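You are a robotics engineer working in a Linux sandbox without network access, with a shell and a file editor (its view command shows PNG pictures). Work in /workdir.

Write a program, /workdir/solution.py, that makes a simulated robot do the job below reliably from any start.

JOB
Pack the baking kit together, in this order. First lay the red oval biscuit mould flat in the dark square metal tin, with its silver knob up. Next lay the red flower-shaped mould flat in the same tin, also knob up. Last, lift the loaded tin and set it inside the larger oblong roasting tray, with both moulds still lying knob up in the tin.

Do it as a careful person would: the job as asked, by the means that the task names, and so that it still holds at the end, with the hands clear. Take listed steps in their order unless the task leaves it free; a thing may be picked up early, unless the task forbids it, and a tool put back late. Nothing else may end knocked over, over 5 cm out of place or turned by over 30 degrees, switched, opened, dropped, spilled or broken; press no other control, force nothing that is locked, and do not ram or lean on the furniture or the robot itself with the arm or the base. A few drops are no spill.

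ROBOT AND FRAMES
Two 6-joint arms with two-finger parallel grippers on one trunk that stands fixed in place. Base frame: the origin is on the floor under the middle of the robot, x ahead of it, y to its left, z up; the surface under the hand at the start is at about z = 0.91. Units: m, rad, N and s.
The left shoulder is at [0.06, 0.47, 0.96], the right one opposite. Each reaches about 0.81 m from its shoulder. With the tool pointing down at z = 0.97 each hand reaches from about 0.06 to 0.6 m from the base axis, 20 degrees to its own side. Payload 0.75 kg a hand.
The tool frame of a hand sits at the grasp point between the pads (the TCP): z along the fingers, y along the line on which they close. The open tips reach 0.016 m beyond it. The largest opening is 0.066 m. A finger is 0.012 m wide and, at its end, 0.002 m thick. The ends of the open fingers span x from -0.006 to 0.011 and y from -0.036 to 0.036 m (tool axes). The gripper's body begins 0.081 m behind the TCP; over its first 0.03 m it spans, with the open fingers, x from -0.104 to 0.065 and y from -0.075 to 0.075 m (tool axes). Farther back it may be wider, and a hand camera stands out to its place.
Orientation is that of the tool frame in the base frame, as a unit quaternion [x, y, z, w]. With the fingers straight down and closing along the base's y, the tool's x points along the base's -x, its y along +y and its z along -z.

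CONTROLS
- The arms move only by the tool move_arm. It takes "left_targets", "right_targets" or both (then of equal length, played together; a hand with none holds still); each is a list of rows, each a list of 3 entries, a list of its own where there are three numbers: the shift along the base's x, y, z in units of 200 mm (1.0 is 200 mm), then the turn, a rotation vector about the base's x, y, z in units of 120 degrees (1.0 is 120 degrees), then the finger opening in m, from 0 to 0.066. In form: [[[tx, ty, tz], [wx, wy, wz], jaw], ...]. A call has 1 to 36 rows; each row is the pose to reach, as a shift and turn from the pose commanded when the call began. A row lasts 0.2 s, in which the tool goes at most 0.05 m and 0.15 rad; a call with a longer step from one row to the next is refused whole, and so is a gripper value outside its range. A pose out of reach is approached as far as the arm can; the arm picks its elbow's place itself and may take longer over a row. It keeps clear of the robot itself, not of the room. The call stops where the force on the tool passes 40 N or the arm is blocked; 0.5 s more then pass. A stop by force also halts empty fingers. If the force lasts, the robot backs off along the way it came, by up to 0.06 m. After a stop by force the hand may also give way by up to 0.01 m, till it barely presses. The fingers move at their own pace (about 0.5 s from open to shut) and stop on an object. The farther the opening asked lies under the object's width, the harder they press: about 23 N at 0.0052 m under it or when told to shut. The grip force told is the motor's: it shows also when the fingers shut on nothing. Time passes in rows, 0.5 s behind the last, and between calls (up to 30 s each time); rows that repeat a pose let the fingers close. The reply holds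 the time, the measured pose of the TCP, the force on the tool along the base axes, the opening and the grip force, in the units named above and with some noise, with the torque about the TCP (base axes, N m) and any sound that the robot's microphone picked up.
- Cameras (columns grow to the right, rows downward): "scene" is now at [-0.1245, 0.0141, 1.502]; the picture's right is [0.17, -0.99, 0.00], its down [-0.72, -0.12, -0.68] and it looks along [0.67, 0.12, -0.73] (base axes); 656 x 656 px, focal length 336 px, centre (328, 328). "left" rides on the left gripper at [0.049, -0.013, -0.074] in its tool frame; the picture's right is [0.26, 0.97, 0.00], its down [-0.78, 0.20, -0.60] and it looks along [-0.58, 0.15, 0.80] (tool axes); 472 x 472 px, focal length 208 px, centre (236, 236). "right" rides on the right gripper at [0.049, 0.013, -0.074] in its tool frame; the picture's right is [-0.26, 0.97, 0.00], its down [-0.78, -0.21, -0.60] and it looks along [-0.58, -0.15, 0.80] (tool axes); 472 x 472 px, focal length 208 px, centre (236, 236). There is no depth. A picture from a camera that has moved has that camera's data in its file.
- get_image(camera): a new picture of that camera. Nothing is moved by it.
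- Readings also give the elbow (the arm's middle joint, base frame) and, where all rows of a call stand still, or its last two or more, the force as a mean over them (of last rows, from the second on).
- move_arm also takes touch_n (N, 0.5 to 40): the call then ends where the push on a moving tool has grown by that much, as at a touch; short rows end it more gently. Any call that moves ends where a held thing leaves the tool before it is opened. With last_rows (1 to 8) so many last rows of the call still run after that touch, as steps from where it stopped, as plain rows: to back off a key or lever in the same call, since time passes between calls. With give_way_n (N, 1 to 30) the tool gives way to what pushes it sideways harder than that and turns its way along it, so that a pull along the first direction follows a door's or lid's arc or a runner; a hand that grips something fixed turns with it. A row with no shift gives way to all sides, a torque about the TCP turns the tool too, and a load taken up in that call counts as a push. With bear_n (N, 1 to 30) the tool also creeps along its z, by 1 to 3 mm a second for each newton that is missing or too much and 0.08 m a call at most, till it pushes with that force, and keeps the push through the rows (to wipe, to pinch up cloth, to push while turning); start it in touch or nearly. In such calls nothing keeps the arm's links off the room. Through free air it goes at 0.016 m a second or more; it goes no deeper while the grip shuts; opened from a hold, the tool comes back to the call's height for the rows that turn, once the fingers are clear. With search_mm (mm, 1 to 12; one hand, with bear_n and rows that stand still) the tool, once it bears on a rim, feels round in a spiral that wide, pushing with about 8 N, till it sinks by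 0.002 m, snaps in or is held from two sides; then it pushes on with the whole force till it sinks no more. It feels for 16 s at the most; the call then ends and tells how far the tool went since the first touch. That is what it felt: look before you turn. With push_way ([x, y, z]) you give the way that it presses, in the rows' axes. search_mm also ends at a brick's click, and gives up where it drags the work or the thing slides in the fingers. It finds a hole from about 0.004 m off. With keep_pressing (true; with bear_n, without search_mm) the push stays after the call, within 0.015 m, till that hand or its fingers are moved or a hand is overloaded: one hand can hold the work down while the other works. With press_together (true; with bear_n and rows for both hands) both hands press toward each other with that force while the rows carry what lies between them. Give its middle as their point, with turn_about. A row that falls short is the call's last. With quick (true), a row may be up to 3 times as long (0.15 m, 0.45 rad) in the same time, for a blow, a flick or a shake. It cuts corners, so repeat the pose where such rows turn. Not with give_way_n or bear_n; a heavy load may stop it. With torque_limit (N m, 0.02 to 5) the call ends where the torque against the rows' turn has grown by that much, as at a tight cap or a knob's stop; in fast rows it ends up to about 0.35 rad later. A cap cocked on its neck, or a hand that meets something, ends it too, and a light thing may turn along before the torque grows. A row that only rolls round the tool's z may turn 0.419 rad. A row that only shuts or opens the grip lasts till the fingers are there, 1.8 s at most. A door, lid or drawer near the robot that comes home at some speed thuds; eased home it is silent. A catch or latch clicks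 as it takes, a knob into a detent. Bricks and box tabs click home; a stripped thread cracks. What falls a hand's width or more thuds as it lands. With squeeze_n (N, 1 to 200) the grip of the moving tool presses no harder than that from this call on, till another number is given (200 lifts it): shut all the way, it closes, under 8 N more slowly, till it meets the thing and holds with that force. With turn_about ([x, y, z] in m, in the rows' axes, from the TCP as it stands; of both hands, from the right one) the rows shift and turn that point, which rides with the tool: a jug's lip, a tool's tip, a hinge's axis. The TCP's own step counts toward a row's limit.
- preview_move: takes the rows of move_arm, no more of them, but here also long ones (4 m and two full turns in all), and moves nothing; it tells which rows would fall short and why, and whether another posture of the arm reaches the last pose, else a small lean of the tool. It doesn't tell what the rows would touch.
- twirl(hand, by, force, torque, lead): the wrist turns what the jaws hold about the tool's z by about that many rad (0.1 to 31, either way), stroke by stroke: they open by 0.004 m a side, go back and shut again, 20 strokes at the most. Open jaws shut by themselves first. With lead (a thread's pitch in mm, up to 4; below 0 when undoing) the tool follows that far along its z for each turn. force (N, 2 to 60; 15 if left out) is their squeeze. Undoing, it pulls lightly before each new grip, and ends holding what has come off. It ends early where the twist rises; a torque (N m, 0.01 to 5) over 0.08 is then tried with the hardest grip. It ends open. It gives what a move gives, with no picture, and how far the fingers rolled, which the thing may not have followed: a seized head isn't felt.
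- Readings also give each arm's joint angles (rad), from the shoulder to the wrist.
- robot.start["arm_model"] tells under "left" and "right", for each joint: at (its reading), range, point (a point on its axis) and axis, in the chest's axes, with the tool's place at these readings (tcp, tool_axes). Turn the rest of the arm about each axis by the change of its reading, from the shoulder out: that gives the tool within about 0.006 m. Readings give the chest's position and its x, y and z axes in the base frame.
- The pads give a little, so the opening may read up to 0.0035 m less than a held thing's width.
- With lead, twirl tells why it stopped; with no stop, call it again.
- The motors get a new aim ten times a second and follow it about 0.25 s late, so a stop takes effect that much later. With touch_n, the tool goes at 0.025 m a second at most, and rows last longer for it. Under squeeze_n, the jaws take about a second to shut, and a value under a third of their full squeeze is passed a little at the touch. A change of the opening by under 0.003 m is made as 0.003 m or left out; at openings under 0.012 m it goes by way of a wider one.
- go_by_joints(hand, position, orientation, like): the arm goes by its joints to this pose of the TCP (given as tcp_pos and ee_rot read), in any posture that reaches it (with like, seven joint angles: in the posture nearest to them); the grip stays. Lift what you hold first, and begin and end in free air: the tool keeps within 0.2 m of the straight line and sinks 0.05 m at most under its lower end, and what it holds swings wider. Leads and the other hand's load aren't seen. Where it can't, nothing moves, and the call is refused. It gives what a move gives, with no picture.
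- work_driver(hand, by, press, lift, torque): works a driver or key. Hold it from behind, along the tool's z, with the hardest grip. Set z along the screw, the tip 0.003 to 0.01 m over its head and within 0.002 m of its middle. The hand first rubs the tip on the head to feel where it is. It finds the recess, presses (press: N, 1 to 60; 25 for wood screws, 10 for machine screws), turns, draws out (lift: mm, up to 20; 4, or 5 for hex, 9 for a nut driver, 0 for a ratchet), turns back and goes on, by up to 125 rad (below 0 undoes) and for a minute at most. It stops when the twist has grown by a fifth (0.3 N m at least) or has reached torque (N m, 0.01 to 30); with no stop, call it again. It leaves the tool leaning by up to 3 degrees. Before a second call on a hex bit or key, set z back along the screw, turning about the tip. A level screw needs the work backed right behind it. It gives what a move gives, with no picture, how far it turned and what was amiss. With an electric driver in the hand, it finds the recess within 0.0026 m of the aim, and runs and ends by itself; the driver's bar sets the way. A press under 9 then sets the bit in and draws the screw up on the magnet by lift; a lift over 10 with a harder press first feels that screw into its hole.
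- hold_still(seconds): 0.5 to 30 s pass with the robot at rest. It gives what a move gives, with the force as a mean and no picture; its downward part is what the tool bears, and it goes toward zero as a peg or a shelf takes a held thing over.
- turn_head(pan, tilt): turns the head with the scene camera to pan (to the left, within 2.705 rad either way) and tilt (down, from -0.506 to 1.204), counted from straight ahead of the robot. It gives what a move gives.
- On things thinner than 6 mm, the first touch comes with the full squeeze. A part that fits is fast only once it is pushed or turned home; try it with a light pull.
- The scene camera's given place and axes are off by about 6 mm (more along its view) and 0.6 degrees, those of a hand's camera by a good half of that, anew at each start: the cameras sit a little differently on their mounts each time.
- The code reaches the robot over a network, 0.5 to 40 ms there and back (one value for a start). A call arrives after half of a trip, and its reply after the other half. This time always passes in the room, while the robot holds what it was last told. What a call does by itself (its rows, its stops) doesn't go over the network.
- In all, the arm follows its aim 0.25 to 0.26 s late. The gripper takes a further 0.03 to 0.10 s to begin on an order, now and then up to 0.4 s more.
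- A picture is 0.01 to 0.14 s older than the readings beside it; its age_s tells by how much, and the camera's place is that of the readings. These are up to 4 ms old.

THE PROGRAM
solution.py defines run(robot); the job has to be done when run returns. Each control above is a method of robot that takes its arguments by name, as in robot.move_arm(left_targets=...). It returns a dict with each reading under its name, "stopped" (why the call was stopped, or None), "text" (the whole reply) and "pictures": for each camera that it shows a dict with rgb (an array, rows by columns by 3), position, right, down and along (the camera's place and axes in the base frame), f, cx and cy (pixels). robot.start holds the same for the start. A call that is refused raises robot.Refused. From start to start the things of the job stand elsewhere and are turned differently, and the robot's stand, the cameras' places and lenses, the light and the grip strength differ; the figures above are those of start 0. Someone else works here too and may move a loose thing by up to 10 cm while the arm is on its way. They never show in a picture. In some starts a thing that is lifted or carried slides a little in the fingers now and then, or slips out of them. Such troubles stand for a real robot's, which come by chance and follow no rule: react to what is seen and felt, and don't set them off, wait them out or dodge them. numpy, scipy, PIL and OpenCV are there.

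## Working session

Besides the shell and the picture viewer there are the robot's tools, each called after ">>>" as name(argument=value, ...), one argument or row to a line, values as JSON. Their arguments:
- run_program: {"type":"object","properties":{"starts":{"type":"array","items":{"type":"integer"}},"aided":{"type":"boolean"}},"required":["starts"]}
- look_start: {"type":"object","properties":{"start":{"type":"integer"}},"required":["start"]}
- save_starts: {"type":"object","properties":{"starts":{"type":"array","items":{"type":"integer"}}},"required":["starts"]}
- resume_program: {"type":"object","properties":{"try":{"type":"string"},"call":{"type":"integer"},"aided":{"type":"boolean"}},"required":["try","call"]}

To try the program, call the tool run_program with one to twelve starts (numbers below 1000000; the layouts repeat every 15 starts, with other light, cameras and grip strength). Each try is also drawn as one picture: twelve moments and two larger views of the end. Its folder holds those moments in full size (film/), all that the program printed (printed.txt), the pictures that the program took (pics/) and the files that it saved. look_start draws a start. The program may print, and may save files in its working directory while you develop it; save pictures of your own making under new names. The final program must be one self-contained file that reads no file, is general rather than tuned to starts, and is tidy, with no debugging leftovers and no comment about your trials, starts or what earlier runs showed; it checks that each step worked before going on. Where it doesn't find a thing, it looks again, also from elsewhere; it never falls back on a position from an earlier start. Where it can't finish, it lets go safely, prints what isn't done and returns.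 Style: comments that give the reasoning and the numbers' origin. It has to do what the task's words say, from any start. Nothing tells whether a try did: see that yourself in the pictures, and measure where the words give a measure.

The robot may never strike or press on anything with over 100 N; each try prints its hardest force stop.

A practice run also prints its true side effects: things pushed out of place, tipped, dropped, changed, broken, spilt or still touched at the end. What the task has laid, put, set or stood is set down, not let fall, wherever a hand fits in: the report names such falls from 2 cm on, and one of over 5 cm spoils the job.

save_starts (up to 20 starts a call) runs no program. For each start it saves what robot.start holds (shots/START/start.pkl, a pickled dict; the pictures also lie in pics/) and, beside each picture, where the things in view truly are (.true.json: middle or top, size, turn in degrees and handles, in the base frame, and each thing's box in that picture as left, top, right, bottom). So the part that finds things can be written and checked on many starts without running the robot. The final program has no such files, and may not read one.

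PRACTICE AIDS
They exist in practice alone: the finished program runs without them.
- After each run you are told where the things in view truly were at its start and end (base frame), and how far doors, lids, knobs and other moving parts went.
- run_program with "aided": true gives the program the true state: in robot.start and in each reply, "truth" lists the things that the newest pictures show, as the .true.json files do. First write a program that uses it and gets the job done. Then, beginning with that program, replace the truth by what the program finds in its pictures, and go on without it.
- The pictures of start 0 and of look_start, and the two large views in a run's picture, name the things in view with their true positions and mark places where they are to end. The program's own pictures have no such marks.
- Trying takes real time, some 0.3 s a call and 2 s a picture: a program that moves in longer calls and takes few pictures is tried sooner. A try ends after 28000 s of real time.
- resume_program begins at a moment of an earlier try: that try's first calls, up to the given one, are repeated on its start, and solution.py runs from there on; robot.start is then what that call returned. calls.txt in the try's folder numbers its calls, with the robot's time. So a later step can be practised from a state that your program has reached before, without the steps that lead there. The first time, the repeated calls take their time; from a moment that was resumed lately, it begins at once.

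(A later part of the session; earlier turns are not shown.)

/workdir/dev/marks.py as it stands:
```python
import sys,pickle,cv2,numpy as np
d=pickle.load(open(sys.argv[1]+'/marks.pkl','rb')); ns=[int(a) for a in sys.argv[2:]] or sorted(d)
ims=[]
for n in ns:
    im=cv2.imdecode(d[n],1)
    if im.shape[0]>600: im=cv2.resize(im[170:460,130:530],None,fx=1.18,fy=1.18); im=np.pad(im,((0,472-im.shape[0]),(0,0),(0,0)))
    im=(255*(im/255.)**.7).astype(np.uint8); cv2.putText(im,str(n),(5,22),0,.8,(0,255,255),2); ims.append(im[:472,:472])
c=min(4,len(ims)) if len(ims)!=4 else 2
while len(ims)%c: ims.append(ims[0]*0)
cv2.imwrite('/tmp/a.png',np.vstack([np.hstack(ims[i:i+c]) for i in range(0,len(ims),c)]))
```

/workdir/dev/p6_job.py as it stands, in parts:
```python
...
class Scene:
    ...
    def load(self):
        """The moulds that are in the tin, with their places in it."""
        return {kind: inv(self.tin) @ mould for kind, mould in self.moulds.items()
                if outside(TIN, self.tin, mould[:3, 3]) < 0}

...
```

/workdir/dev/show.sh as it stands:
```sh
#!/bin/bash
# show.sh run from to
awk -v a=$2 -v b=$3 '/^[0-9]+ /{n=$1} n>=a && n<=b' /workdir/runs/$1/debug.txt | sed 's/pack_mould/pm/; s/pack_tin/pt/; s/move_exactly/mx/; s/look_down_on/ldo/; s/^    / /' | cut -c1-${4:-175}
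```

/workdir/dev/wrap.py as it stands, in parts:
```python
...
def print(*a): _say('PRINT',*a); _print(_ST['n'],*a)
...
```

```bash
cd /workdir; dev/show.sh 017_start203 66 112 210
```

```text
66 t94 r set_tin/grip_tin/grip/mx 2 by [0 -1 -10] [0.2 0.2 -0.2] at [333 -208 939] gap 30.1 F [0 1 7] 
67 t96 r set_tin/grip_tin/grip/set_jaw 4 by [0 0 0] [0.0 0.0 0.0] at [333 -208 938] gap 3.4 F [-3 -2  6] 
68 t97 r set_tin/lift_tin/carry_tin/steer_tin/mx 5 by [0 0 77] [0.0 -0.0 0.0] at [332 -208 995] gap 3.4 F [  1   1 -11] 
69 t98 r set_tin/lift_tin/carry_tin/steer_tin/mx 2 by [1 1 20] [2.1 -2.1 -0.1] at [333 -207 1014] gap 3.4 F [  1   2 -10] 
70 PIC scene set_tin/lift_tin/carry_tin/fit_held_tin/overview
 fit tin 0.96 [ nan 0.9  0.97  nan 1.  ] at [377 -294 989] yaw 21 tilt 2.2 moved [3 0 3] [-0.6 -2.3 0.3] err [-1 5 4] yaw -0.8
71 t104 r set_tin/carry_tin/steer_tin/mx 17 by [-74 251 1] [-0.7 2.3 70.9] at [291 -56 1029] gap 0.0 F [-2 -1 -1] stopped in row 10 (right hand): the held thing left the tool; the commanded pose is now the meas
PRINT Setback: the right arm stopped: stopped in row 10 (right hand): the held thing left the tool; the commanded pose is now the measured one.
72 t105 r let_go/set_jaw 4 by [0 0 0] [0.0 0.0 0.0] at [291 -56 1029] gap 25.1 F [-1 -3 -2] 
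73 t109 r survey/park 19 by [-31 -534 91] [-7.7 13.4 -60.7] at [259 -588 1126] gap 25.1 F [ -8   6 -10] 
75 PIC scene survey/overview
 fit tray 0.80 [0.9  0.99 0.82 0.46] at [351 56 909] yaw 2 tilt 0.5 moved [-5 4 -1] [-0.0 -0.5 -0.1] err [1 9 -1] yaw -0.1
 fit tin 0.42 [0.93 0.33 0.   0.58] at [684 114 908] yaw 2 tilt 0.3 moved [4 -1 -2] [0.3 0.1 -0.6] err [313 287 -31] yaw 44.4
 fit tin 0.46 [0.54 0.38 0.18 0.84] at [403 -163 908] yaw 37 tilt 0.1 moved [-1 1 -2] [0.0 -0.0 0.8] err [32 10 -31] yaw -11.2
 fit tin 0.43 [ 0.89  0.31 -0.07  0.63] at [684 61 908] yaw 2 tilt 0.4 moved [1 2 -2] [0.3 0.3 -0.9] err [313 234 -31] yaw 44.1
 fit tin 0.44 [0.34 0.15 0.47 0.79] at [383 -183 904] yaw 38 tilt 0.2 moved [5 0 -6] [0.0 0.2 1.6] err [12 -10 -35] yaw -10.4
 fit tin 0.44 [0.18 0.49 0.52 0.58] at [745 -220 909] yaw -15 tilt 0.2 moved [-4 3 -1] [0.0 -0.2 0.1] err [374 -47 -30] yaw 27.1
 mould o4.20 f4.35 up 0 at [402 -222 912] tilt 0.4 oval err [-14 -2 -21]
 mould o2.18 f1.94 up 1 at [369 -242 910] tilt 0.6 flow err [17 -1 -19]
 mould o1.03 f2.34 up 1 at [440 -221 910] tilt 0.5 oval err [24 -1 -23]
76 t118 r survey/inspect_load/ldo/hover 19 by [13 559 3] [9.4 -9.5 34.6] at [275 -32 1126] gap 66.0 F [ -8 -20 -14] 
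77 PIC right survey/inspect_load/ldo/hand_view/look
 fit tray 0.80 [0.72 1.   0.97 0.53] at [338 53 913] yaw 1 tilt 2.8 moved [-12 -2 3] [0.8 2.7 -1.2] err [-12 6 3] yaw -1.3
 fit tray 0.80 [0.72 1.   0.97 0.55] at [338 53 913] yaw 1 tilt 3.0 moved [0 0 0] [-0.1 0.1 0.0] err [-12 6 3] yaw -1.3
78 t121 r survey/inspect_load/hover 9 by [122 -206 -31] [-11.1 9.7 -1.1] at [398 -233 1090] gap 66.0 F [10  8  6] 
79 PIC right survey/inspect_load/look
 mould o2.01 f0.24 up 1 at [356 -226 921] tilt 15.6 flow err [4 15 -8]
 mould o0.46 f1.75 up 1 at [420 -204 928] tilt 16.3 oval err [4 16 -5]
 fit tin 0.96 [0.96 1.    nan 0.95] at [374 -157 937] yaw -43 tilt 15.0 moved [1 -1 0] [-0.5 -0.6 -0.8] err [3 16 -2] yaw -0.7
 fit tin 0.62 [0.9  0.64 0.48 0.08] at [366 -171 919] yaw -42 tilt 15.6 moved [11 5 -13] [0.1 -0.2 -0.5] err [-5 2 -20] yaw -0.5
 fit tin 0.31 [0.06 0.43 0.22 0.39] at [450 -223 919] yaw -42 tilt 15.4 moved [-7 1 2] [-0.1 0.3 -2.6] err [79 -50 -20] yaw 0.4
 fit tin 0.29 [0.46 0.03 0.54 0.09] at [420 -198 927] yaw 46 tilt 15.6 moved [3 -3 1] [0.1 -0.5 4.1] err [49 -25 -12] yaw -1.8
 fit tin 0.12 [0.21 0.09 0.19 0.03] at [492 -242 913] yaw -31 tilt 15.7 moved [13 -7 -1] [0.1 0.9 2.0] err [121 -69 -26] yaw 10.8
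 fit tin 0.96 [0.97 1.    nan 0.93] at [375 -157 936] yaw -43 tilt 14.6 moved [0 0 -1] [-0.5 -1.0 -0.1] err [4 16 -3] yaw -0.6
80 t127 r survey/inspect_load/park 13 by [-138 -357 30] [-1.6 -3.0 -33.1] at [258 -594 1126] gap 66.0 F [ -3   3 -10] 
81 t131 r set_tin/grip_tin/ldo/hover 13 by [83 361 -24] [12.7 -6.8 46.6] at [339 -237 1102] gap 66.0 F [-10  -8  -7] 
82 PIC right set_tin/grip_tin/ldo/hand_view/look
 fit tin 0.97 [0.96 0.98 1.   0.94] at [367 -158 945] yaw -45 tilt 15.1 moved [-8 -1 9] [0.5 2.9 -2.1] err [-4 15 6] yaw -3.1
 fit tin 0.97 [0.96 0.98 1.   0.95] at [367 -158 945] yaw -45 tilt 15.3 moved [0 0 0] [0.1 0.3 0.1] err [-4 15 6] yaw -3.1
83 t133 r set_tin/grip_tin 5 by [-44 118 -50] [14.5 -15.7 -4.0] at [298 -114 1046] gap 66.0 F [6 7 4] 
84 PIC right set_tin/grip_tin/look_at_wall/hand_view/look
 fit tin 0.70 [0.55 0.57 0.81  nan] at [369 -166 933] yaw -43 tilt 13.8 moved [-6 -10 -3] [-0.8 0.9 -0.6] err [-2 7 -6] yaw -1.3
85 t135 r set_tin/grip_tin/mx 3 by [-6 -6 -19] [-0.1 0.8 -0.9] at [293 -121 1024] gap 30.1 F [ 9 12  4] 
86 PIC scene set_tin/grip_tin/follow_pans/overview
 fit tin 0.61 [ nan 0.94 0.63 0.14  nan] at [373 -160 935] yaw -42 tilt 14.5 moved [-2 -3 -1] [-0.0 0.0 0.2] err [2 13 -4] yaw -0.4
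 fit tin 0.27 [-0.02  0.23  0.24  0.68 -0.01] at [297 -131 939] yaw -83 tilt 14.3 moved [-3 1 -3] [-0.3 -0.3 1.2] err [-74 42 0] yaw -41.4
 fit tin 0.28 [ 0.05   nan -0.06  0.96 -0.01] at [304 -193 926] yaw -82 tilt 14.7 moved [-2 -7 -1] [0.1 -0.3 -0.3] err [-67 -20 -13] yaw -39.9
 fit tin 0.25 [ nan 0.55 0.09 0.32 0.15] at [317 -84 957] yaw -73 tilt 14.7 moved [-1 1 3] [0.1 -0.0 -0.4] err [-54 89 18] yaw -31.1
 fit tin 0.40 [ nan 0.65 0.07 0.61  nan] at [351 -155 937] yaw -56 tilt 14.5 moved [-4 0 1] [-0.1 -0.2 1.3] err [-20 18 -2] yaw -14.3
 fit tin 0.21 [  nan  0.67  0.    0.29 -0.05] at [299 -42 969] yaw -77 tilt 14.8 moved [-6 8 7] [0.2 -0.4 -1.2] err [-72 131 30] yaw -34.8
87 t140 r set_tin/grip_tin/grip 4 by [0 11 -28] [0.5 -0.2 0.1] at [292 -111 1010] gap 30.1 F [2 0 8] 
88 t141 r set_tin/grip_tin/grip/mx 3 by [1 1 -24] [-1.3 0.9 0.2] at [291 -109 985] gap 30.1 F [0 1 6] 
89 t143 r set_tin/grip_tin/grip/set_jaw 4 by [0 0 0] [0.0 0.0 0.0] at [292 -109 985] gap 3.1 F [-1 -3  2] 
90 t144 r set_tin/lift_tin/carry_tin/steer_tin/mx 4 by [0 0 51] [0.0 0.0 0.0] at [291 -110 1017] gap 0.0 F [ 0  1 -9] 
PRINT Setback: the right hand is empty.
91 t146 r let_go/set_jaw 4 by [0 0 0] [0.0 0.0 0.0] at [291 -110 1019] gap 25.1 F [ 2  1 -8] 
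92 t146 r survey/park/rise/mx 2 by [0 0 8] [0.0 0.0 0.0] at [291 -110 1025] gap 25.1 F [ 2  1 -9] 
93 t150 r survey/park 17 by [-31 -480 95] [-17.8 25.2 -42.5] at [260 -587 1136] gap 25.1 F [ -7   5 -11] 
95 PIC scene survey/overview
 fit tray 0.80 [0.9  0.99 0.86 0.43] at [350 56 909] yaw 2 tilt 0.4 moved [-2 4 -1] [-0.0 -0.4 0.0] err [0 8 -1] yaw 0.0
 fit tin 0.46 [0.92 0.42 0.08 0.53] at [684 114 907] yaw 2 tilt 0.3 moved [4 -2 -3] [0.2 0.2 -0.5] err [321 283 -32] yaw 43.5
 fit tin 0.44 [0.89 0.22 0.05 0.69] at [685 67 907] yaw 2 tilt 0.6 moved [3 0 -3] [0.3 0.5 -0.8] err [322 236 -32] yaw 43.2
 fit tin 0.53 [0.83 0.45 0.15 0.83] at [402 -161 903] yaw 42 tilt 0.6 moved [5 -3 -7] [0.6 -0.0 -0.1] err [39 8 -36] yaw -7.1
 fit tin 0.52 [0.53 0.34 0.45 0.79] at [378 -180 903] yaw 40 tilt 0.3 moved [9 -1 -7] [0.3 0.2 0.8] err [15 -11 -36] yaw -9.2
 fit tin 0.39 [0.8  0.29 0.15 0.37] at [684 -106 909] yaw -5 tilt 0.5 moved [0 0 -1] [-0.3 0.4 0.9] err [321 63 -30] yaw 35.9
 mould o3.37 f3.99 up 0 at [789 -103 914] tilt 2.1 oval err [384 116 -18]
 mould o2.34 f2.82 up 0 at [740 -117 909] tilt 0.3 oval err [335 102 -23]
 mould o2.61 f2.61 up 0 at [804 -102 911] tilt 1.1 oval err [399 117 -21]
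 mould o3.84 f3.87 up 0 at [396 -237 913] tilt 0.6 oval err [-9 -18 -19]
 mould o2.37 f1.48 up 1 at [365 -245 911] tilt 0.8 flow err [15 -2 -16]
 mould o1.31 f2.50 up 1 at [424 -219 914] tilt 0.7 oval err [19 0 -18]
96 t159 r survey/inspect_load/ldo/hover 19 by [12 558 -7] [8.3 -8.7 35.4] at [275 -33 1126] gap 66.0 F [ -8 -20 -13] 
97 PIC right survey/inspect_load/ldo/hand_view/look
 fit tray 0.79 [0.71 1.   0.97 0.47] at [338 54 913] yaw 1 tilt 2.7 moved [-11 -2 3] [0.7 2.6 -1.4] err [-12 6 3] yaw -1.4
 fit tray 0.78 [0.71 1.   0.98 0.45] at [338 53 914] yaw 1 tilt 2.8 moved [0 0 0] [-0.1 0.1 0.0] err [-12 5 4] yaw -1.3
98 t161 r survey/inspect_load/hover 8 by [110 -204 -26] [-11.2 9.4 -1.2] at [388 -230 1091] gap 66.0 F [15 12  6] 
99 PIC right survey/inspect_load/look
 mould o4.07 f4.09 up 1 at [374 -215 931] tilt 3.2 oval err [-31 4 -1]
 mould o1.76 f0.24 up 1 at [354 -228 920] tilt 15.5 flow err [4 15 -7]
 mould o0.47 f2.00 up 1 at [408 -203 928] tilt 17.1 oval err [3 16 -4]
 fit tin 0.96 [0.97 1.    nan 0.93] at [366 -153 938] yaw -42 tilt 15.2 moved [0 -2 0] [-0.6 -0.9 0.1] err [3 16 -1] yaw -0.8
 fit tin 0.96 [0.98 1.    nan 0.91] at [366 -153 937] yaw -42 tilt 15.3 moved [19 18 4] [-0.6 -1.4 0.2] err [3 16 -2] yaw -0.7
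 fit tin 0.15 [0.07 0.25 0.2  0.04] at [469 -229 915] yaw -34 tilt 16.1 moved [4 -3 -1] [0.2 0.5 -1.1] err [106 -60 -24] yaw 6.9
 fit tin 0.07 [0.2  0.03 0.12 0.  ] at [451 -215 920] yaw -31 tilt 15.9 moved [4 -3 1] [0.0 -0.1 -0.6] err [88 -46 -19] yaw 10.4
 fit tin 0.21 [ 0.44 -0.03  0.3   0.18] at [498 -170 929] yaw -24 tilt 15.7 moved [1 2 -1] [-0.2 0.2 0.3] err [135 -1 -10] yaw 17.3
 fit tin 0.96 [0.98 1.    nan 0.91] at [366 -153 937] yaw -42 tilt 15.0 moved [0 0 -1] [-0.3 -0.8 -0.0] err [3 16 -2] yaw -0.7
100 t167 r survey/inspect_load/park 13 by [-128 -360 29] [-1.2 -3.0 -34.1] at [256 -594 1130] gap 66.0 F [-2  4 -8] 
101 t171 r set_tin/grip_tin/ldo/hover 13 by [78 362 -27] [12.7 -6.4 47.4] at [333 -235 1103] gap 66.0 F [-10  -9  -8] 
102 PIC right set_tin/grip_tin/ldo/hand_view/look
 fit tin 0.96 [0.97 0.98 1.   0.92] at [359 -154 946] yaw -44 tilt 15.5 moved [-8 -1 8] [0.4 2.8 -2.1] err [-4 15 7] yaw -3.2
 fit tin 0.96 [0.97 0.98 1.   0.93] at [359 -154 946] yaw -44 tilt 15.6 moved [0 0 0] [0.1 0.2 0.1] err [-4 15 7] yaw -3.2
103 t173 r set_tin/grip_tin 5 by [-45 121 -49] [8.1 -10.4 -3.4] at [289 -114 1059] gap 66.0 F [1 0 6] 
104 PIC right set_tin/grip_tin/look_at_wall/hand_view/look
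 fit tin 0.88 [0.81 0.88 0.91  nan] at [358 -163 934] yaw -42 tilt 14.3 moved [-8 -10 -3] [-0.6 1.1 -0.4] err [-5 6 -5] yaw -1.2
105 t175 r set_tin/grip_tin/mx 4 by [-7 -3 -30] [-0.7 1.8 -0.7] at [282 -116 1028] gap 30.1 F [3 1 7] 
106 PIC scene set_tin/grip_tin/follow_pans/overview
 fit tin 0.40 [  nan  0.93  0.77 -0.33   nan] at [363 -157 936] yaw -42 tilt 15.0 moved [-3 -4 -1] [-0.0 0.0 0.2] err [0 12 -3] yaw -0.5
 fit tin 0.89 [ nan 0.91 0.88 0.88  nan] at [361 -157 939] yaw -39 tilt 15.1 moved [-4 5 4] [0.1 -0.1 -0.1] err [-2 12 0] yaw 2.2
 fit tin 0.17 [-0.01 -0.53  0.21  0.64 -0.09] at [296 -128 940] yaw -83 tilt 14.9 moved [-3 1 -3] [-0.1 -0.3 1.0] err [-67 41 1] yaw -41.7
 fit tin 0.23 [ 0.1    nan  0.24  0.86 -0.08] at [301 -152 932] yaw -82 tilt 15.0 moved [-5 2 -4] [0.0 -0.3 -1.1] err [-62 17 -7] yaw -40.7
 fit tin 0.28 [ nan 0.53 0.04 0.59 0.09] at [314 -104 958] yaw -73 tilt 15.3 moved [-7 -10 6] [0.3 -0.2 -0.8] err [-49 65 19] yaw -31.5
 fit tin 0.32 [ nan 0.29 0.2  0.55 0.03] at [345 -151 935] yaw -54 tilt 15.1 moved [-2 2 -2] [0.1 0.0 -0.1] err [-18 18 -4] yaw -12.9
107 t180 r set_tin/grip_tin/grip 4 by [1 10 -30] [0.0 0.5 -0.1] at [283 -106 997] gap 30.1 F [1 1 7] 
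108 t181 r set_tin/grip_tin/grip/mx 2 by [0 0 -9] [-0.2 0.1 0.3] at [282 -105 989] gap 30.1 F [-2  0  4] 
109 t183 r set_tin/grip_tin/grip/set_jaw 4 by [0 0 0] [0.0 0.0 0.0] at [282 -106 987] gap 3.1 F [-1 -4  2] 
110 t184 r set_tin/lift_tin/carry_tin/steer_tin/mx 4 by [0 0 50] [0.0 0.0 0.0] at [281 -106 1016] gap 3.1 F [  0   0 -11] 
111 t185 r set_tin/lift_tin/carry_tin/steer_tin/mx 2 by [1 0 21] [2.1 -1.6 -0.4] at [282 -105 1035] gap 3.1 F [ 3  3 -9] 
112 PIC scene set_tin/lift_tin/carry_tin/fit_held_tin/overview
 fit tin 0.78 [ nan  nan 0.84 0.71 0.95] at [362 -156 985] yaw -42 tilt 12.6 moved [-5 -4 0] [-1.9 0.8 0.2] err [0 9 -3] yaw -0.9
```

```bash
cd /workdir; ls runs/017_start202 runs/017_start202/film; cat runs/017_start202/printed.txt | cut -c1-300; python - <<'E'
import pickle,numpy as np
L=pickle.load(open('runs/017_start202/log.pkl','rb'))
for i,(n,kw,r) in enumerate(L):
    if i in (0,79,96,98,100,118,126) and r.get('truth'):
        print(i,n,[(t['name'][:8],np.round(t.get('centre') or t.get('top'),3).tolist(),t.get('yaw')) for t in r['truth'] if isinstance(t,dict) and ('tray' in t['name'] or 'mould' in t['name'])])
for i in range(99,113):
    n,kw,r=L[i]
    if n=='move_arm': print(i,np.round(r['right_tcp_pos'],4),np.round(r['right_ee_rot'],3),r['right_contact_force'],r['right_moment'],r['right_finger_gap'],np.round(r['right_joint angles'],2),r['right_elbow'])
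E
```

```text
runs/017_start202:
calls.txt
debug.txt
film
film.png
log.pkl
marks.pkl
pics
printed.txt
solution.py

runs/017_start202/film:
00_0s.png
01_14s.png
02_34s.png
03_49s.png
04_64s.png
05_75s.png
06_97s.png
07_113s.png
08_137s.png
09_146s.png
10_173s.png
11_197s.png
73 Setback: the right arm stopped: stopped in row 5 (right hand): the held thing left the tool; the commanded pose is now the measured one.
127 The kit is packed.
0 start [('oval bis', [0.541, -0.158, 0.925], -63.0), ('brownie ', [0.342, -0.264, 0.914], -176.0), ('flower b', [0.523, -0.327, 0.925], -26.0), ('brownie ', [0.342, -0.264, 0.93], -176.0), ('roasting', [0.441, 0.063, 0.914], 19.0), ('roasting', [0.441, 0.063, 0.935], 19.0)]
79 get_image [('oval bis', [0.373, -0.234, 0.929], -60.0), ('brownie ', [0.339, -0.266, 0.914], -176.0), ('flower b', [0.315, -0.304, 0.929], -10.0), ('brownie ', [0.339, -0.266, 0.93], -176.0), ('roasting', [0.441, 0.063, 0.914], 19.0)]
96 get_image [('oval bis', [0.37, -0.236, 1.006], -60.0), ('brownie ', [0.335, -0.267, 0.99], -177.0), ('flower b', [0.312, -0.305, 1.005], -11.0), ('brownie ', [0.335, -0.268, 1.006], -177.0), ('roasting', [0.441, 0.063, 0.914], 19.0), ('roasting', [0.441, 0.063, 0.935], 19.0)]
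98 get_image [('oval bis', [0.47, 0.097, 0.999], -45.0), ('brownie ', [0.445, 0.058, 0.982], -162.0), ('flower b', [0.431, 0.016, 0.995], 4.0), ('brownie ', [0.444, 0.058, 0.998], -162.0), ('roasting', [0.441, 0.063, 0.914], 19.0), ('roasting', [0.441, 0.063, 0.935], 19.0)]
100 get_image [('oval bis', [0.467, 0.105, 0.998], -44.0), ('brownie ', [0.442, 0.066, 0.981], -161.0), ('flower b', [0.429, 0.023, 0.995], 5.0), ('brownie ', [0.441, 0.065, 0.997], -161.0), ('roasting', [0.441, 0.063, 0.914], 19.0), ('roasting', [0.441, 0.063, 0.935], 19.0)]
118 get_image [('oval bis', [0.468, 0.108, 0.933], -45.0), ('brownie ', [0.444, 0.068, 0.918], -162.0), ('flower b', [0.43, 0.026, 0.933], 5.0), ('brownie ', [0.444, 0.068, 0.934], -162.0), ('roasting', [0.441, 0.063, 0.914], 19.0)]
126 get_image [('oval bis', [0.468, 0.108, 0.933], -45.0), ('brownie ', [0.444, 0.068, 0.918], -162.0), ('flower b', [0.43, 0.026, 0.933], 5.0), ('brownie ', [0.444, 0.068, 0.934], -162.0), ('roasting', [0.441, 0.063, 0.914], 19.0), ('roasting', [0.441, 0.063, 0.935], 19.0)]
99 [0.3516 0.0216 1.0069] [ 0.81  -0.556 -0.125 -0.138] [-16.1, -24.3, -11.9] [0.08, 0.03, -0.16] 0.0027 [ 0.95  0.59  0.    0.92  0.26  1.36 -1.01] [0.1871, -0.2939, 1.176]
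101 [0.3515 0.0253 0.956 ] [ 0.811 -0.553 -0.126 -0.144] [7.1, 9.3, 9.9] [-0.63, 0.49, 0.06] 0.0029 [ 0.95  0.6   0.    1.08  0.28  1.18 -1.06] [0.1871, -0.2919, 1.174]
102 [0.3517 0.0256 0.9558] [ 0.807 -0.556 -0.127 -0.152] [12.0, 13.4, 16.8] [-0.54, 0.46, 0.06] 0.0032 [ 0.95  0.59  0.    1.1   0.28  1.15 -1.06] [0.1859, -0.2941, 1.1761]
103 [0.3512 0.0255 0.9558] [ 0.808 -0.554 -0.127 -0.152] [-2.0, -3.2, 12.0] [0.32, 0.14, -0.14] 0.0029 [ 0.95  0.59  0.    1.1   0.28  1.16 -1.06] [0.1849, -0.2941, 1.176]
104 [0.3503 0.0253 0.9558] [ 0.809 -0.553 -0.127 -0.151] [-2.7, -1.7, 14.3] [0.54, 0.13, -0.1] 0.0027 [ 0.95  0.59  0.    1.1   0.28  1.16 -1.06] [0.1849, -0.2941, 1.176]
105 [0.35   0.0251 0.9559] [ 0.81  -0.553 -0.127 -0.149] [-9.2, -11.6, 13.2] [0.69, 0.08, -0.19] 0.0026 [ 0.95  0.59  0.    1.1   0.28  1.17 -1.06] [0.186, -0.294, 1.176]
106 [0.3504 0.0251 0.9559] [ 0.809 -0.555 -0.127 -0.145] [-11.6, -16.2, 17.3] [0.62, 0.19, -0.08] 0.0027 [ 0.95  0.6   0.    1.09  0.28  1.18 -1.06] [0.186, -0.2932, 1.175]
107 [0.3508 0.0253 0.9559] [ 0.81  -0.554 -0.127 -0.146] [-10.4, -10.8, 27.4] [-0.32, 0.51, 0.0] 0.0029 [ 0.95  0.6   0.    1.09  0.28  1.18 -1.06] [0.186, -0.2932, 1.175]
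108 [0.3516 0.0255 0.9557] [ 0.809 -0.555 -0.127 -0.147] [-6.8, -7.2, 32.0] [-0.24, 0.57, 0.06] 0.0031 [ 0.95  0.6   0.    1.09  0.28  1.17 -1.06] [0.187, -0.293, 1.175]
109 [0.3521 0.0254 0.9515] [ 0.807 -0.558 -0.126 -0.146] [-3.5, 0.2, 33.9] [0.11, 0.44, -0.08] 0.0036 [ 0.95  0.6   0.    1.1   0.28  1.16 -1.06] [0.1869, -0.2921, 1.1739]
110 [0.3514 0.0246 0.9467] [ 0.811 -0.553 -0.125 -0.143] [0.3, 4.2, 36.7] [-0.04, 0.52, 0.06] 0.0031 [ 0.95  0.6   0.    1.1   0.28  1.16 -1.07] [0.188, -0.2911, 1.1733]
111 [0.3536 0.0245 0.9341] [ 0.806 -0.56  -0.126 -0.142] [7.5, 9.8, 4.5] [-0.48, 0.48, 0.16] 0.0034 [ 0.95  0.62  0.    1.12  0.28  1.13 -1.06] [0.19, -0.2889, 1.1701]
112 [0.3538 0.0237 0.9342] [ 0.807 -0.561 -0.124 -0.14 ] [-5.9, -7.4, -3.8] [0.35, -0.16, -0.12] 0.0203 [ 0.95  0.62  0.    1.12  0.28  1.13 -1.06] [0.19, -0.2889, 1.1701]
```

```bash
cd /workdir; python dev/marks.py runs/017_start202 100 118; ls /tmp/a.png; python - <<'E'
from PIL import Image
a=Image.open('/workdir/runs/017_start202/film/10_173s.png'); print(a.size)
E
```

```text
/tmp/a.png
(640, 400)
```

View /workdir/runs/017_start202/film/10_173s.png

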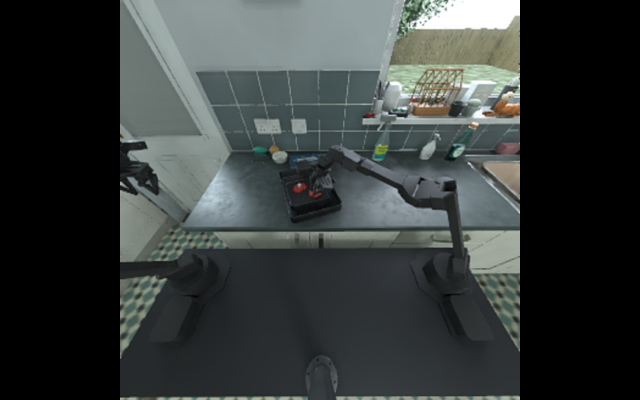

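```bash
cd /workdir; python - <<'E'
import pickle,numpy as np,cv2
L=pickle.load(open('runs/017_start202/log.pkl','rb'))
out=[]
for i in (79,100,118):
    im=cv2.imdecode(L[i][2]['pictures']['scene']['rgb'],1)[...,::-1]
    c=im[220:400,220:400]
    c=np.clip(255*(c/255.)**0.6,0,255).astype(np.uint8)
    out.append(cv2.resize(c,None,fx=3,fy=3,interpolation=cv2.INTER_CUBIC))
cv2.imwrite('/tmp/a.png',np.hstack(out))
E
```

```text
(no output)
```

View /tmp/a.png

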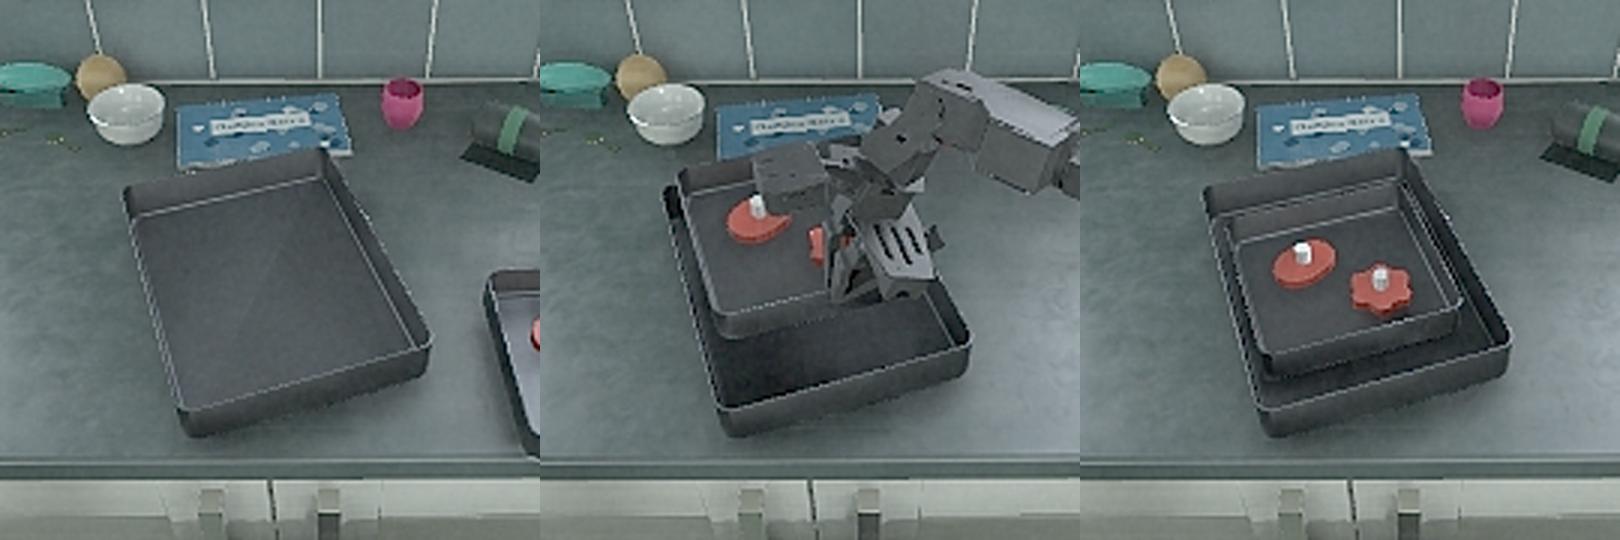

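```bash
cd /workdir; cp -r dev/p[1-6]_*.py /tmp/; mkdir -p dev/v017; cp dev/p[1-6]_*.py dev/v017/; cat dev/ed.py; cat dev/inject.py; awk 'length>100{print FILENAME":"FNR": "length}' dev/p[1-6]_*.py | wc -l; python -m pyflakes --version; python -m pycodestyle --version; python - <<'E'
import glob,re
import numpy as np
v=[]
for f in sorted(glob.glob('/workdir/runs/01[4-7]_*/debug.txt')):
    L=open(f).read().split('\n')
    for i,l in enumerate(L):
        if l.endswith('survey/inspect_load/look'):
            m=[];t=None
            for k in L[i+1:]:
                if not k.startswith('    '): break
                g=re.match(r'\s+mould o([\d.]+) f([\d.]+) up 1 .* tilt ([\d.]+)',k)
                if g and min(float(g[1]),float(g[2]))<1.2: m.append(float(g[3]))
                g=re.match(r'\s+fit tin .* tilt ([\d.]+)',k)
                if g: t=float(g[1])
            if t is not None: v.append((max(abs(x-t) for x in m),f.split('/')[-2],m,t))
v.sort(reverse=True); print(len(v)); print(*v[:8],sep='\n')
E
```

```text
def sub(p,*pairs):
    s=open(p).read()
    for a,b in pairs:
        assert s.count(a)==1,(p,a,s.count(a))
        s=s.replace(a,b)
    open(p,'w').write(s)
def cut(p,a,b,new):
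    s=open(p).read(); i=s.index(a); j=s.index(b,i+1) if b else len(s); open(p,'w').write(s[:i]+new+s[j:])

_OVALS={0: [0.58, -0.007], 1: [0.569, -0.071], 2: [0.598, -0.168], 3: [0.552, -0.141], 4: [0.537, -0.173], 5: [0.543, -0.116], 6: [0.478, -0.124], 7: [0.541, -0.158], 8: [0.558, -0.259], 9: [0.553, -0.147], 10: [0.552, -0.148], 11: [0.521, -0.095], 12: [0.557, -0.149], 13: [0.572, 0.017], 14: [0.55, -0.13]}
_INJ={7:[('tin',.82)],0:[('tinl',.7)],10:[('tin',.75)],8:[('tin',.6)],9:[('tinl',.6)],3:[('tin',.4)],12:[('tin',1.0)],4:[('tin',.85)]}
def _inject(real):
    class R:
        start=real.start; Refused=real.Refused
        def __getattr__(s,n): return getattr(real,n)
        def move_arm(s,**kw):
            h='left' if 'left_targets' in kw else 'right'; rows=kw[h+'_targets']
            fr=_sys._getframe(1); who=[]
            while fr: who.append(fr.f_code.co_name); fr=fr.f_back
            d=np.linalg.norm(np.array([r[0] for r in rows])[:,:2],axis=1)*.2
            if todo and rows[-1][2]==0 and d[-1]>.08 and 'let_go' not in who:
                what='tin' if 'carry_tin' in who else 'mould'
                if todo[0] is None: todo.pop(0)
                elif todo[0][0] in (what,what+h[0]):
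                    k=int(np.argmax(d>=todo.pop(0)[1]*d[-1]-1e-9))
                    real.move_arm(**{h+'_targets':rows[:k+1]})
                    z=[0,0,0]; o=.03 if what=='mould' else .022
                    real.move_arm(**{h+'_targets':[[z,z,o]]*4+[[[0,0,.1],z,o]]*2})
                    rep=dict(real.move_arm(**{h+'_targets':[[z,z,0]]*4}))
                    if rep[h+'_finger_gap']<.001: rep['stopped']='INJECTED the held thing left the tool'
                    print('injected',what,rep[h+'_finger_gap'])
                    return rep
            return real.move_arm(**kw)
    _upd(real.start.get('truth'))
    lay=min(_OVALS,key=lambda s:np.linalg.norm(_T[OVAL][:2,3]-_OVALS[s])); todo=list(_INJ.get(lay,[]))
    return R()
_run2=run
def run(robot): _run2(_inject(robot))
31
57
(5.6000000000000005, '017_start203', [5.9, 4.9], 0.3)
(4.199999999999999, '014_start25', [13.3, 19.0], 14.8)
(2.7, '014_start23', [0.1, 3.1], 0.4)
(2.6, '014_start25', [2.2, 4.5], 1.9)
(2.5, '014_start24', [1.3, 3.0], 0.5)
(2.4, '017_start204', [2.8, 0.8], 0.4)
(2.2, '014_start18', [3.2, 1.8], 1.0)
(2.1000000000000014, '017_start203', [15.5, 17.1], 15.0)
python3.13: No module named pyflakes
python3.13: No module named pycodestyle
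```

```bash
cd /workdir; ls dev/v017; awk 'length>100{print FILENAME":"FNR": "$0}' dev/p[1-6]_*.py | sed 's/^dev\///'; tail -22 runs/017_start203/debug.txt | cut -c1-170
```

```text
p1_head.py
p2_vision.py
p3_mould.py
p4_arm.py
p5_plan.py
p6_job.py
p2_vision.py:43:         """A pose slid along the line of sight, which a picture tells least, till it has risen so."""
p2_vision.py:114:             slope = np.stack([((view.project(points + 1e-5 * axis) - pixels) * normals).sum(1) / 1e-5
p2_vision.py:119:                            * (best > 0) * (best < len(run) - 1) * (sample(view.free, pixels) > 0.99))
p2_vision.py:156:                         found.sum() / max(shown.sum(), 1), found / np.where(shown >= 4, shown, np.nan)))
p2_vision.py:182:                  np.vstack([tangent, -tangent]), np.r_[np.ones(len(foot)), weight], np.r_[side, side])
p2_vision.py:190:     facing = ((to_local(frame, view.eye) - outline) * np.cross(tangent, UP)).sum(1, keepdims=True) > 0
p2_vision.py:248:     """Whether points lie in the strip that the arms (0.81 m long) could work on, and near a pose."""
p2_vision.py:261:         shade = np.log(cv2.GaussianBlur(self.rgb, (0, 0), 1.3) + 8) @ np.float32([-5.67, 12.34, -5.67])
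p2_vision.py:280:     """(match, pose) of the tray: the share of it that shows, less that of a like-coloured surround."""
p2_vision.py:287:         i, j = np.unravel_index(np.argmax(np.where(in_workspace(GROUND, near), match, -1)), match.shape)
p2_vision.py:330:         rating = cv2.blur((np.mean(sides, 0) + 0.5 * np.min(sides, 0)) * in_workspace(ground, near), (3, 3))
p2_vision.py:337:         if all(apart(frame, other) > 0.02 or abs(wrap(yaw_of(frame) - yaw_of(other), np.pi / 2)) > 0.2
p3_mould.py:17:     count, labels, stats, _ = cv2.connectedComponentsWithStats(np.uint8((view.redness > 0.18) & ~pink))
p3_mould.py:21:             if abs(np.median((blue - green)[patch])) < 0.28 * np.median(difference[patch]):   # not orange
p3_mould.py:100:             if in_workspace(middle) and 0.03 < np.ptp(ground, axis=0).max() < 0.16 and own.mean() > 0.5:
p4_arm.py:9: CAMERA = np.vstack([box([0.057], (-0.025, 0.025), [-0.067]), box([0.066], (-0.025, 0.025), [-0.082])])
p4_arm.py:33:         self.shoulder = np.add(readings["chest position"], robot.start["arm_model"][name]["point"][1])
p4_arm.py:174:                     self.move(self.within_reach(shifted(self.support, (TRAY.height + 0.02) * UP)), 0.08)
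p4_arm.py:244:         for part in (RAIL, BRACKET, CAMERA, finger(FINGER, self.gap, 1), finger(FINGER, self.gap, -1)):
p5_plan.py:45:     return tips_at(to_base(mould, (PLATE + 0.007) * UP) + past, turn(swing) @ tool_axes(heading, lean))
p5_plan.py:166:                     seat = tray @ flat([0, 0], end, FLOOR) @ flat([towards, 0], -wall * np.pi / 2, 0)
p5_plan.py:188:     meetings = [flat([x, y], yaw, COUNTER + TIN_LIFT) for x in (0.30, 0.36) for y in (-0.06, 0, 0.06)
p6_job.py:77:             known = kind in self.recognised and apart(self.recognised[kind], mould.pose[kind]) < 0.03
p6_job.py:91:             self.moulds[kind] = view.along_sight(frame, FLOOR * (outside(TIN, self.tin, frame[:3, 3]) < 0))
p6_job.py:124:             arm.hover(known[:3, 3] + off_centre, heading + aside, pan.half[0] + higher, known[:3, 2])
p6_job.py:141:         fit = fit_pan(self.hand_view(arm), TIN, self.tin, [0.005, 0.005, 0.002, 0.015, 0.015, 0.015],
p6_job.py:155:             arm.hover(middle + 0.04 * ahead(heading + aside), heading + aside)    # clear of the fingers
p6_job.py:194:         fit = fit_pan(view, TIN, self.tin, [0.005, 0.005, 0.003, sag, sag, 0.03], grip, load=self.load)
p6_job.py:255:         places = (best_place(arm, lean, origin, goals, scene.pans) for goals in goals_for(scene, kind, origin))
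p6_job.py:262:         rim = max(corners(pan, frame)[:, 2].max() for pan, frame in scene.pans if pan is TIN or over_tray)
p6_job.py:322:     taker.support = leg.goal @ inv(held)                    # the tin's old place is out of its reach
    mould o1.18 f2.38 up 1 at [414 52 915] tilt 0.8 oval err [3 9 -3]
126 t212 l survey/inspect_load/look_down_on/hover/measure_mount 2 by [0 0 0] [0.5 -0.1 0.1] at [259 591 1120] gap 66.0 F [0 1 2] 
127 PIC left survey/inspect_load/look_down_on/hover/measure_mount
128 t214 l survey/inspect_load/look_down_on/hover/measure_mount 6 by [0 0 0] [0.4 -0.1 28.8] at [260 591 1120] gap 66.0 F [3 3 3] 
129 PIC left survey/inspect_load/look_down_on/hover/measure_mount
130 t218 l survey/inspect_load/look_down_on/hover 17 by [45 -478 27] [-1.3 -2.9 -80.9] at [305 113 1144] gap 66.0 F [-12  18 -16] 
131 PIC left survey/inspect_load/look_down_on/hand_view/look
    fit tray 0.95 [0.98 0.99 0.99 0.77] at [358 38 911] yaw 4 tilt 1.1 moved [9 -18 1] [-0.7 -0.8 1.6] err [8 -10 1] yaw 1.6
    fit tray 0.94 [0.98 0.99 0.99 0.77] at [358 38 911] yaw 4 tilt 1.0 moved [0 0 0] [0.1 0.1 0.0] err [8 -10 1] yaw 1.6
132 t220 l survey/inspect_load/hover 5 by [72 -68 -67] [-10.1 -7.5 0.9] at [376 44 1078] gap 66.0 F [ 2 -5  7] 
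133 PIC left survey/inspect_load/look
    mould o3.55 f3.24 up 0 at [372 47 984] tilt 3.4 oval err [-39 4 66]
    mould o1.75 f0.41 up 1 at [384 -3 918] tilt 5.9 flow err [-2 10 0]
    mould o0.60 f2.00 up 1 at [407 52 920] tilt 4.9 oval err [-4 9 2]
    fit tin 0.67 [0.81 0.61 0.21 0.68] at [372 66 918] yaw 2 tilt 0.9 moved [4 -2 0] [-1.5 -1.3 1.7] err [27 14 4] yaw -0.3
    fit tin 0.95 [0.96 0.97  nan 0.93] at [342 62 914] yaw 2 tilt 0.5 moved [4 -8 -5] [-1.3 -1.8 -0.7] err [-3 10 0] yaw 0.3
    fit tin 0.50 [ 0.81  0.26 -0.06  0.48] at [376 62 913] yaw 4 tilt 2.5 moved [-16 14 -3] [0.6 -1.1 -4.8] err [31 10 -1] yaw 2.2
    fit tin 0.56 [ 0.8   0.67 -0.08  0.45] at [373 65 917] yaw 4 tilt 2.5 moved [-15 -11 0] [0.5 -1.1 -4.8] err [28 13 3] yaw 2.2
    fit tin 0.62 [0.67 0.59 0.15 0.71] at [372 65 916] yaw -1 tilt 3.1 moved [10 16 -1] [-0.6 0.8 5.2] err [27 13 2] yaw -2.8
    fit tin 0.96 [0.96 0.97  nan 0.95] at [342 62 913] yaw 2 tilt 0.3 moved [0 0 -1] [-0.5 -0.6 0.0] err [-3 10 -1] yaw 0.3
134 t228 l survey/inspect_load/park 19 by [-116 546 42] [7.3 14.3 50.9] at [260 588 1120] gap 66.0 F [ -7  -6 -11] 
PRINT The kit is packed.
```

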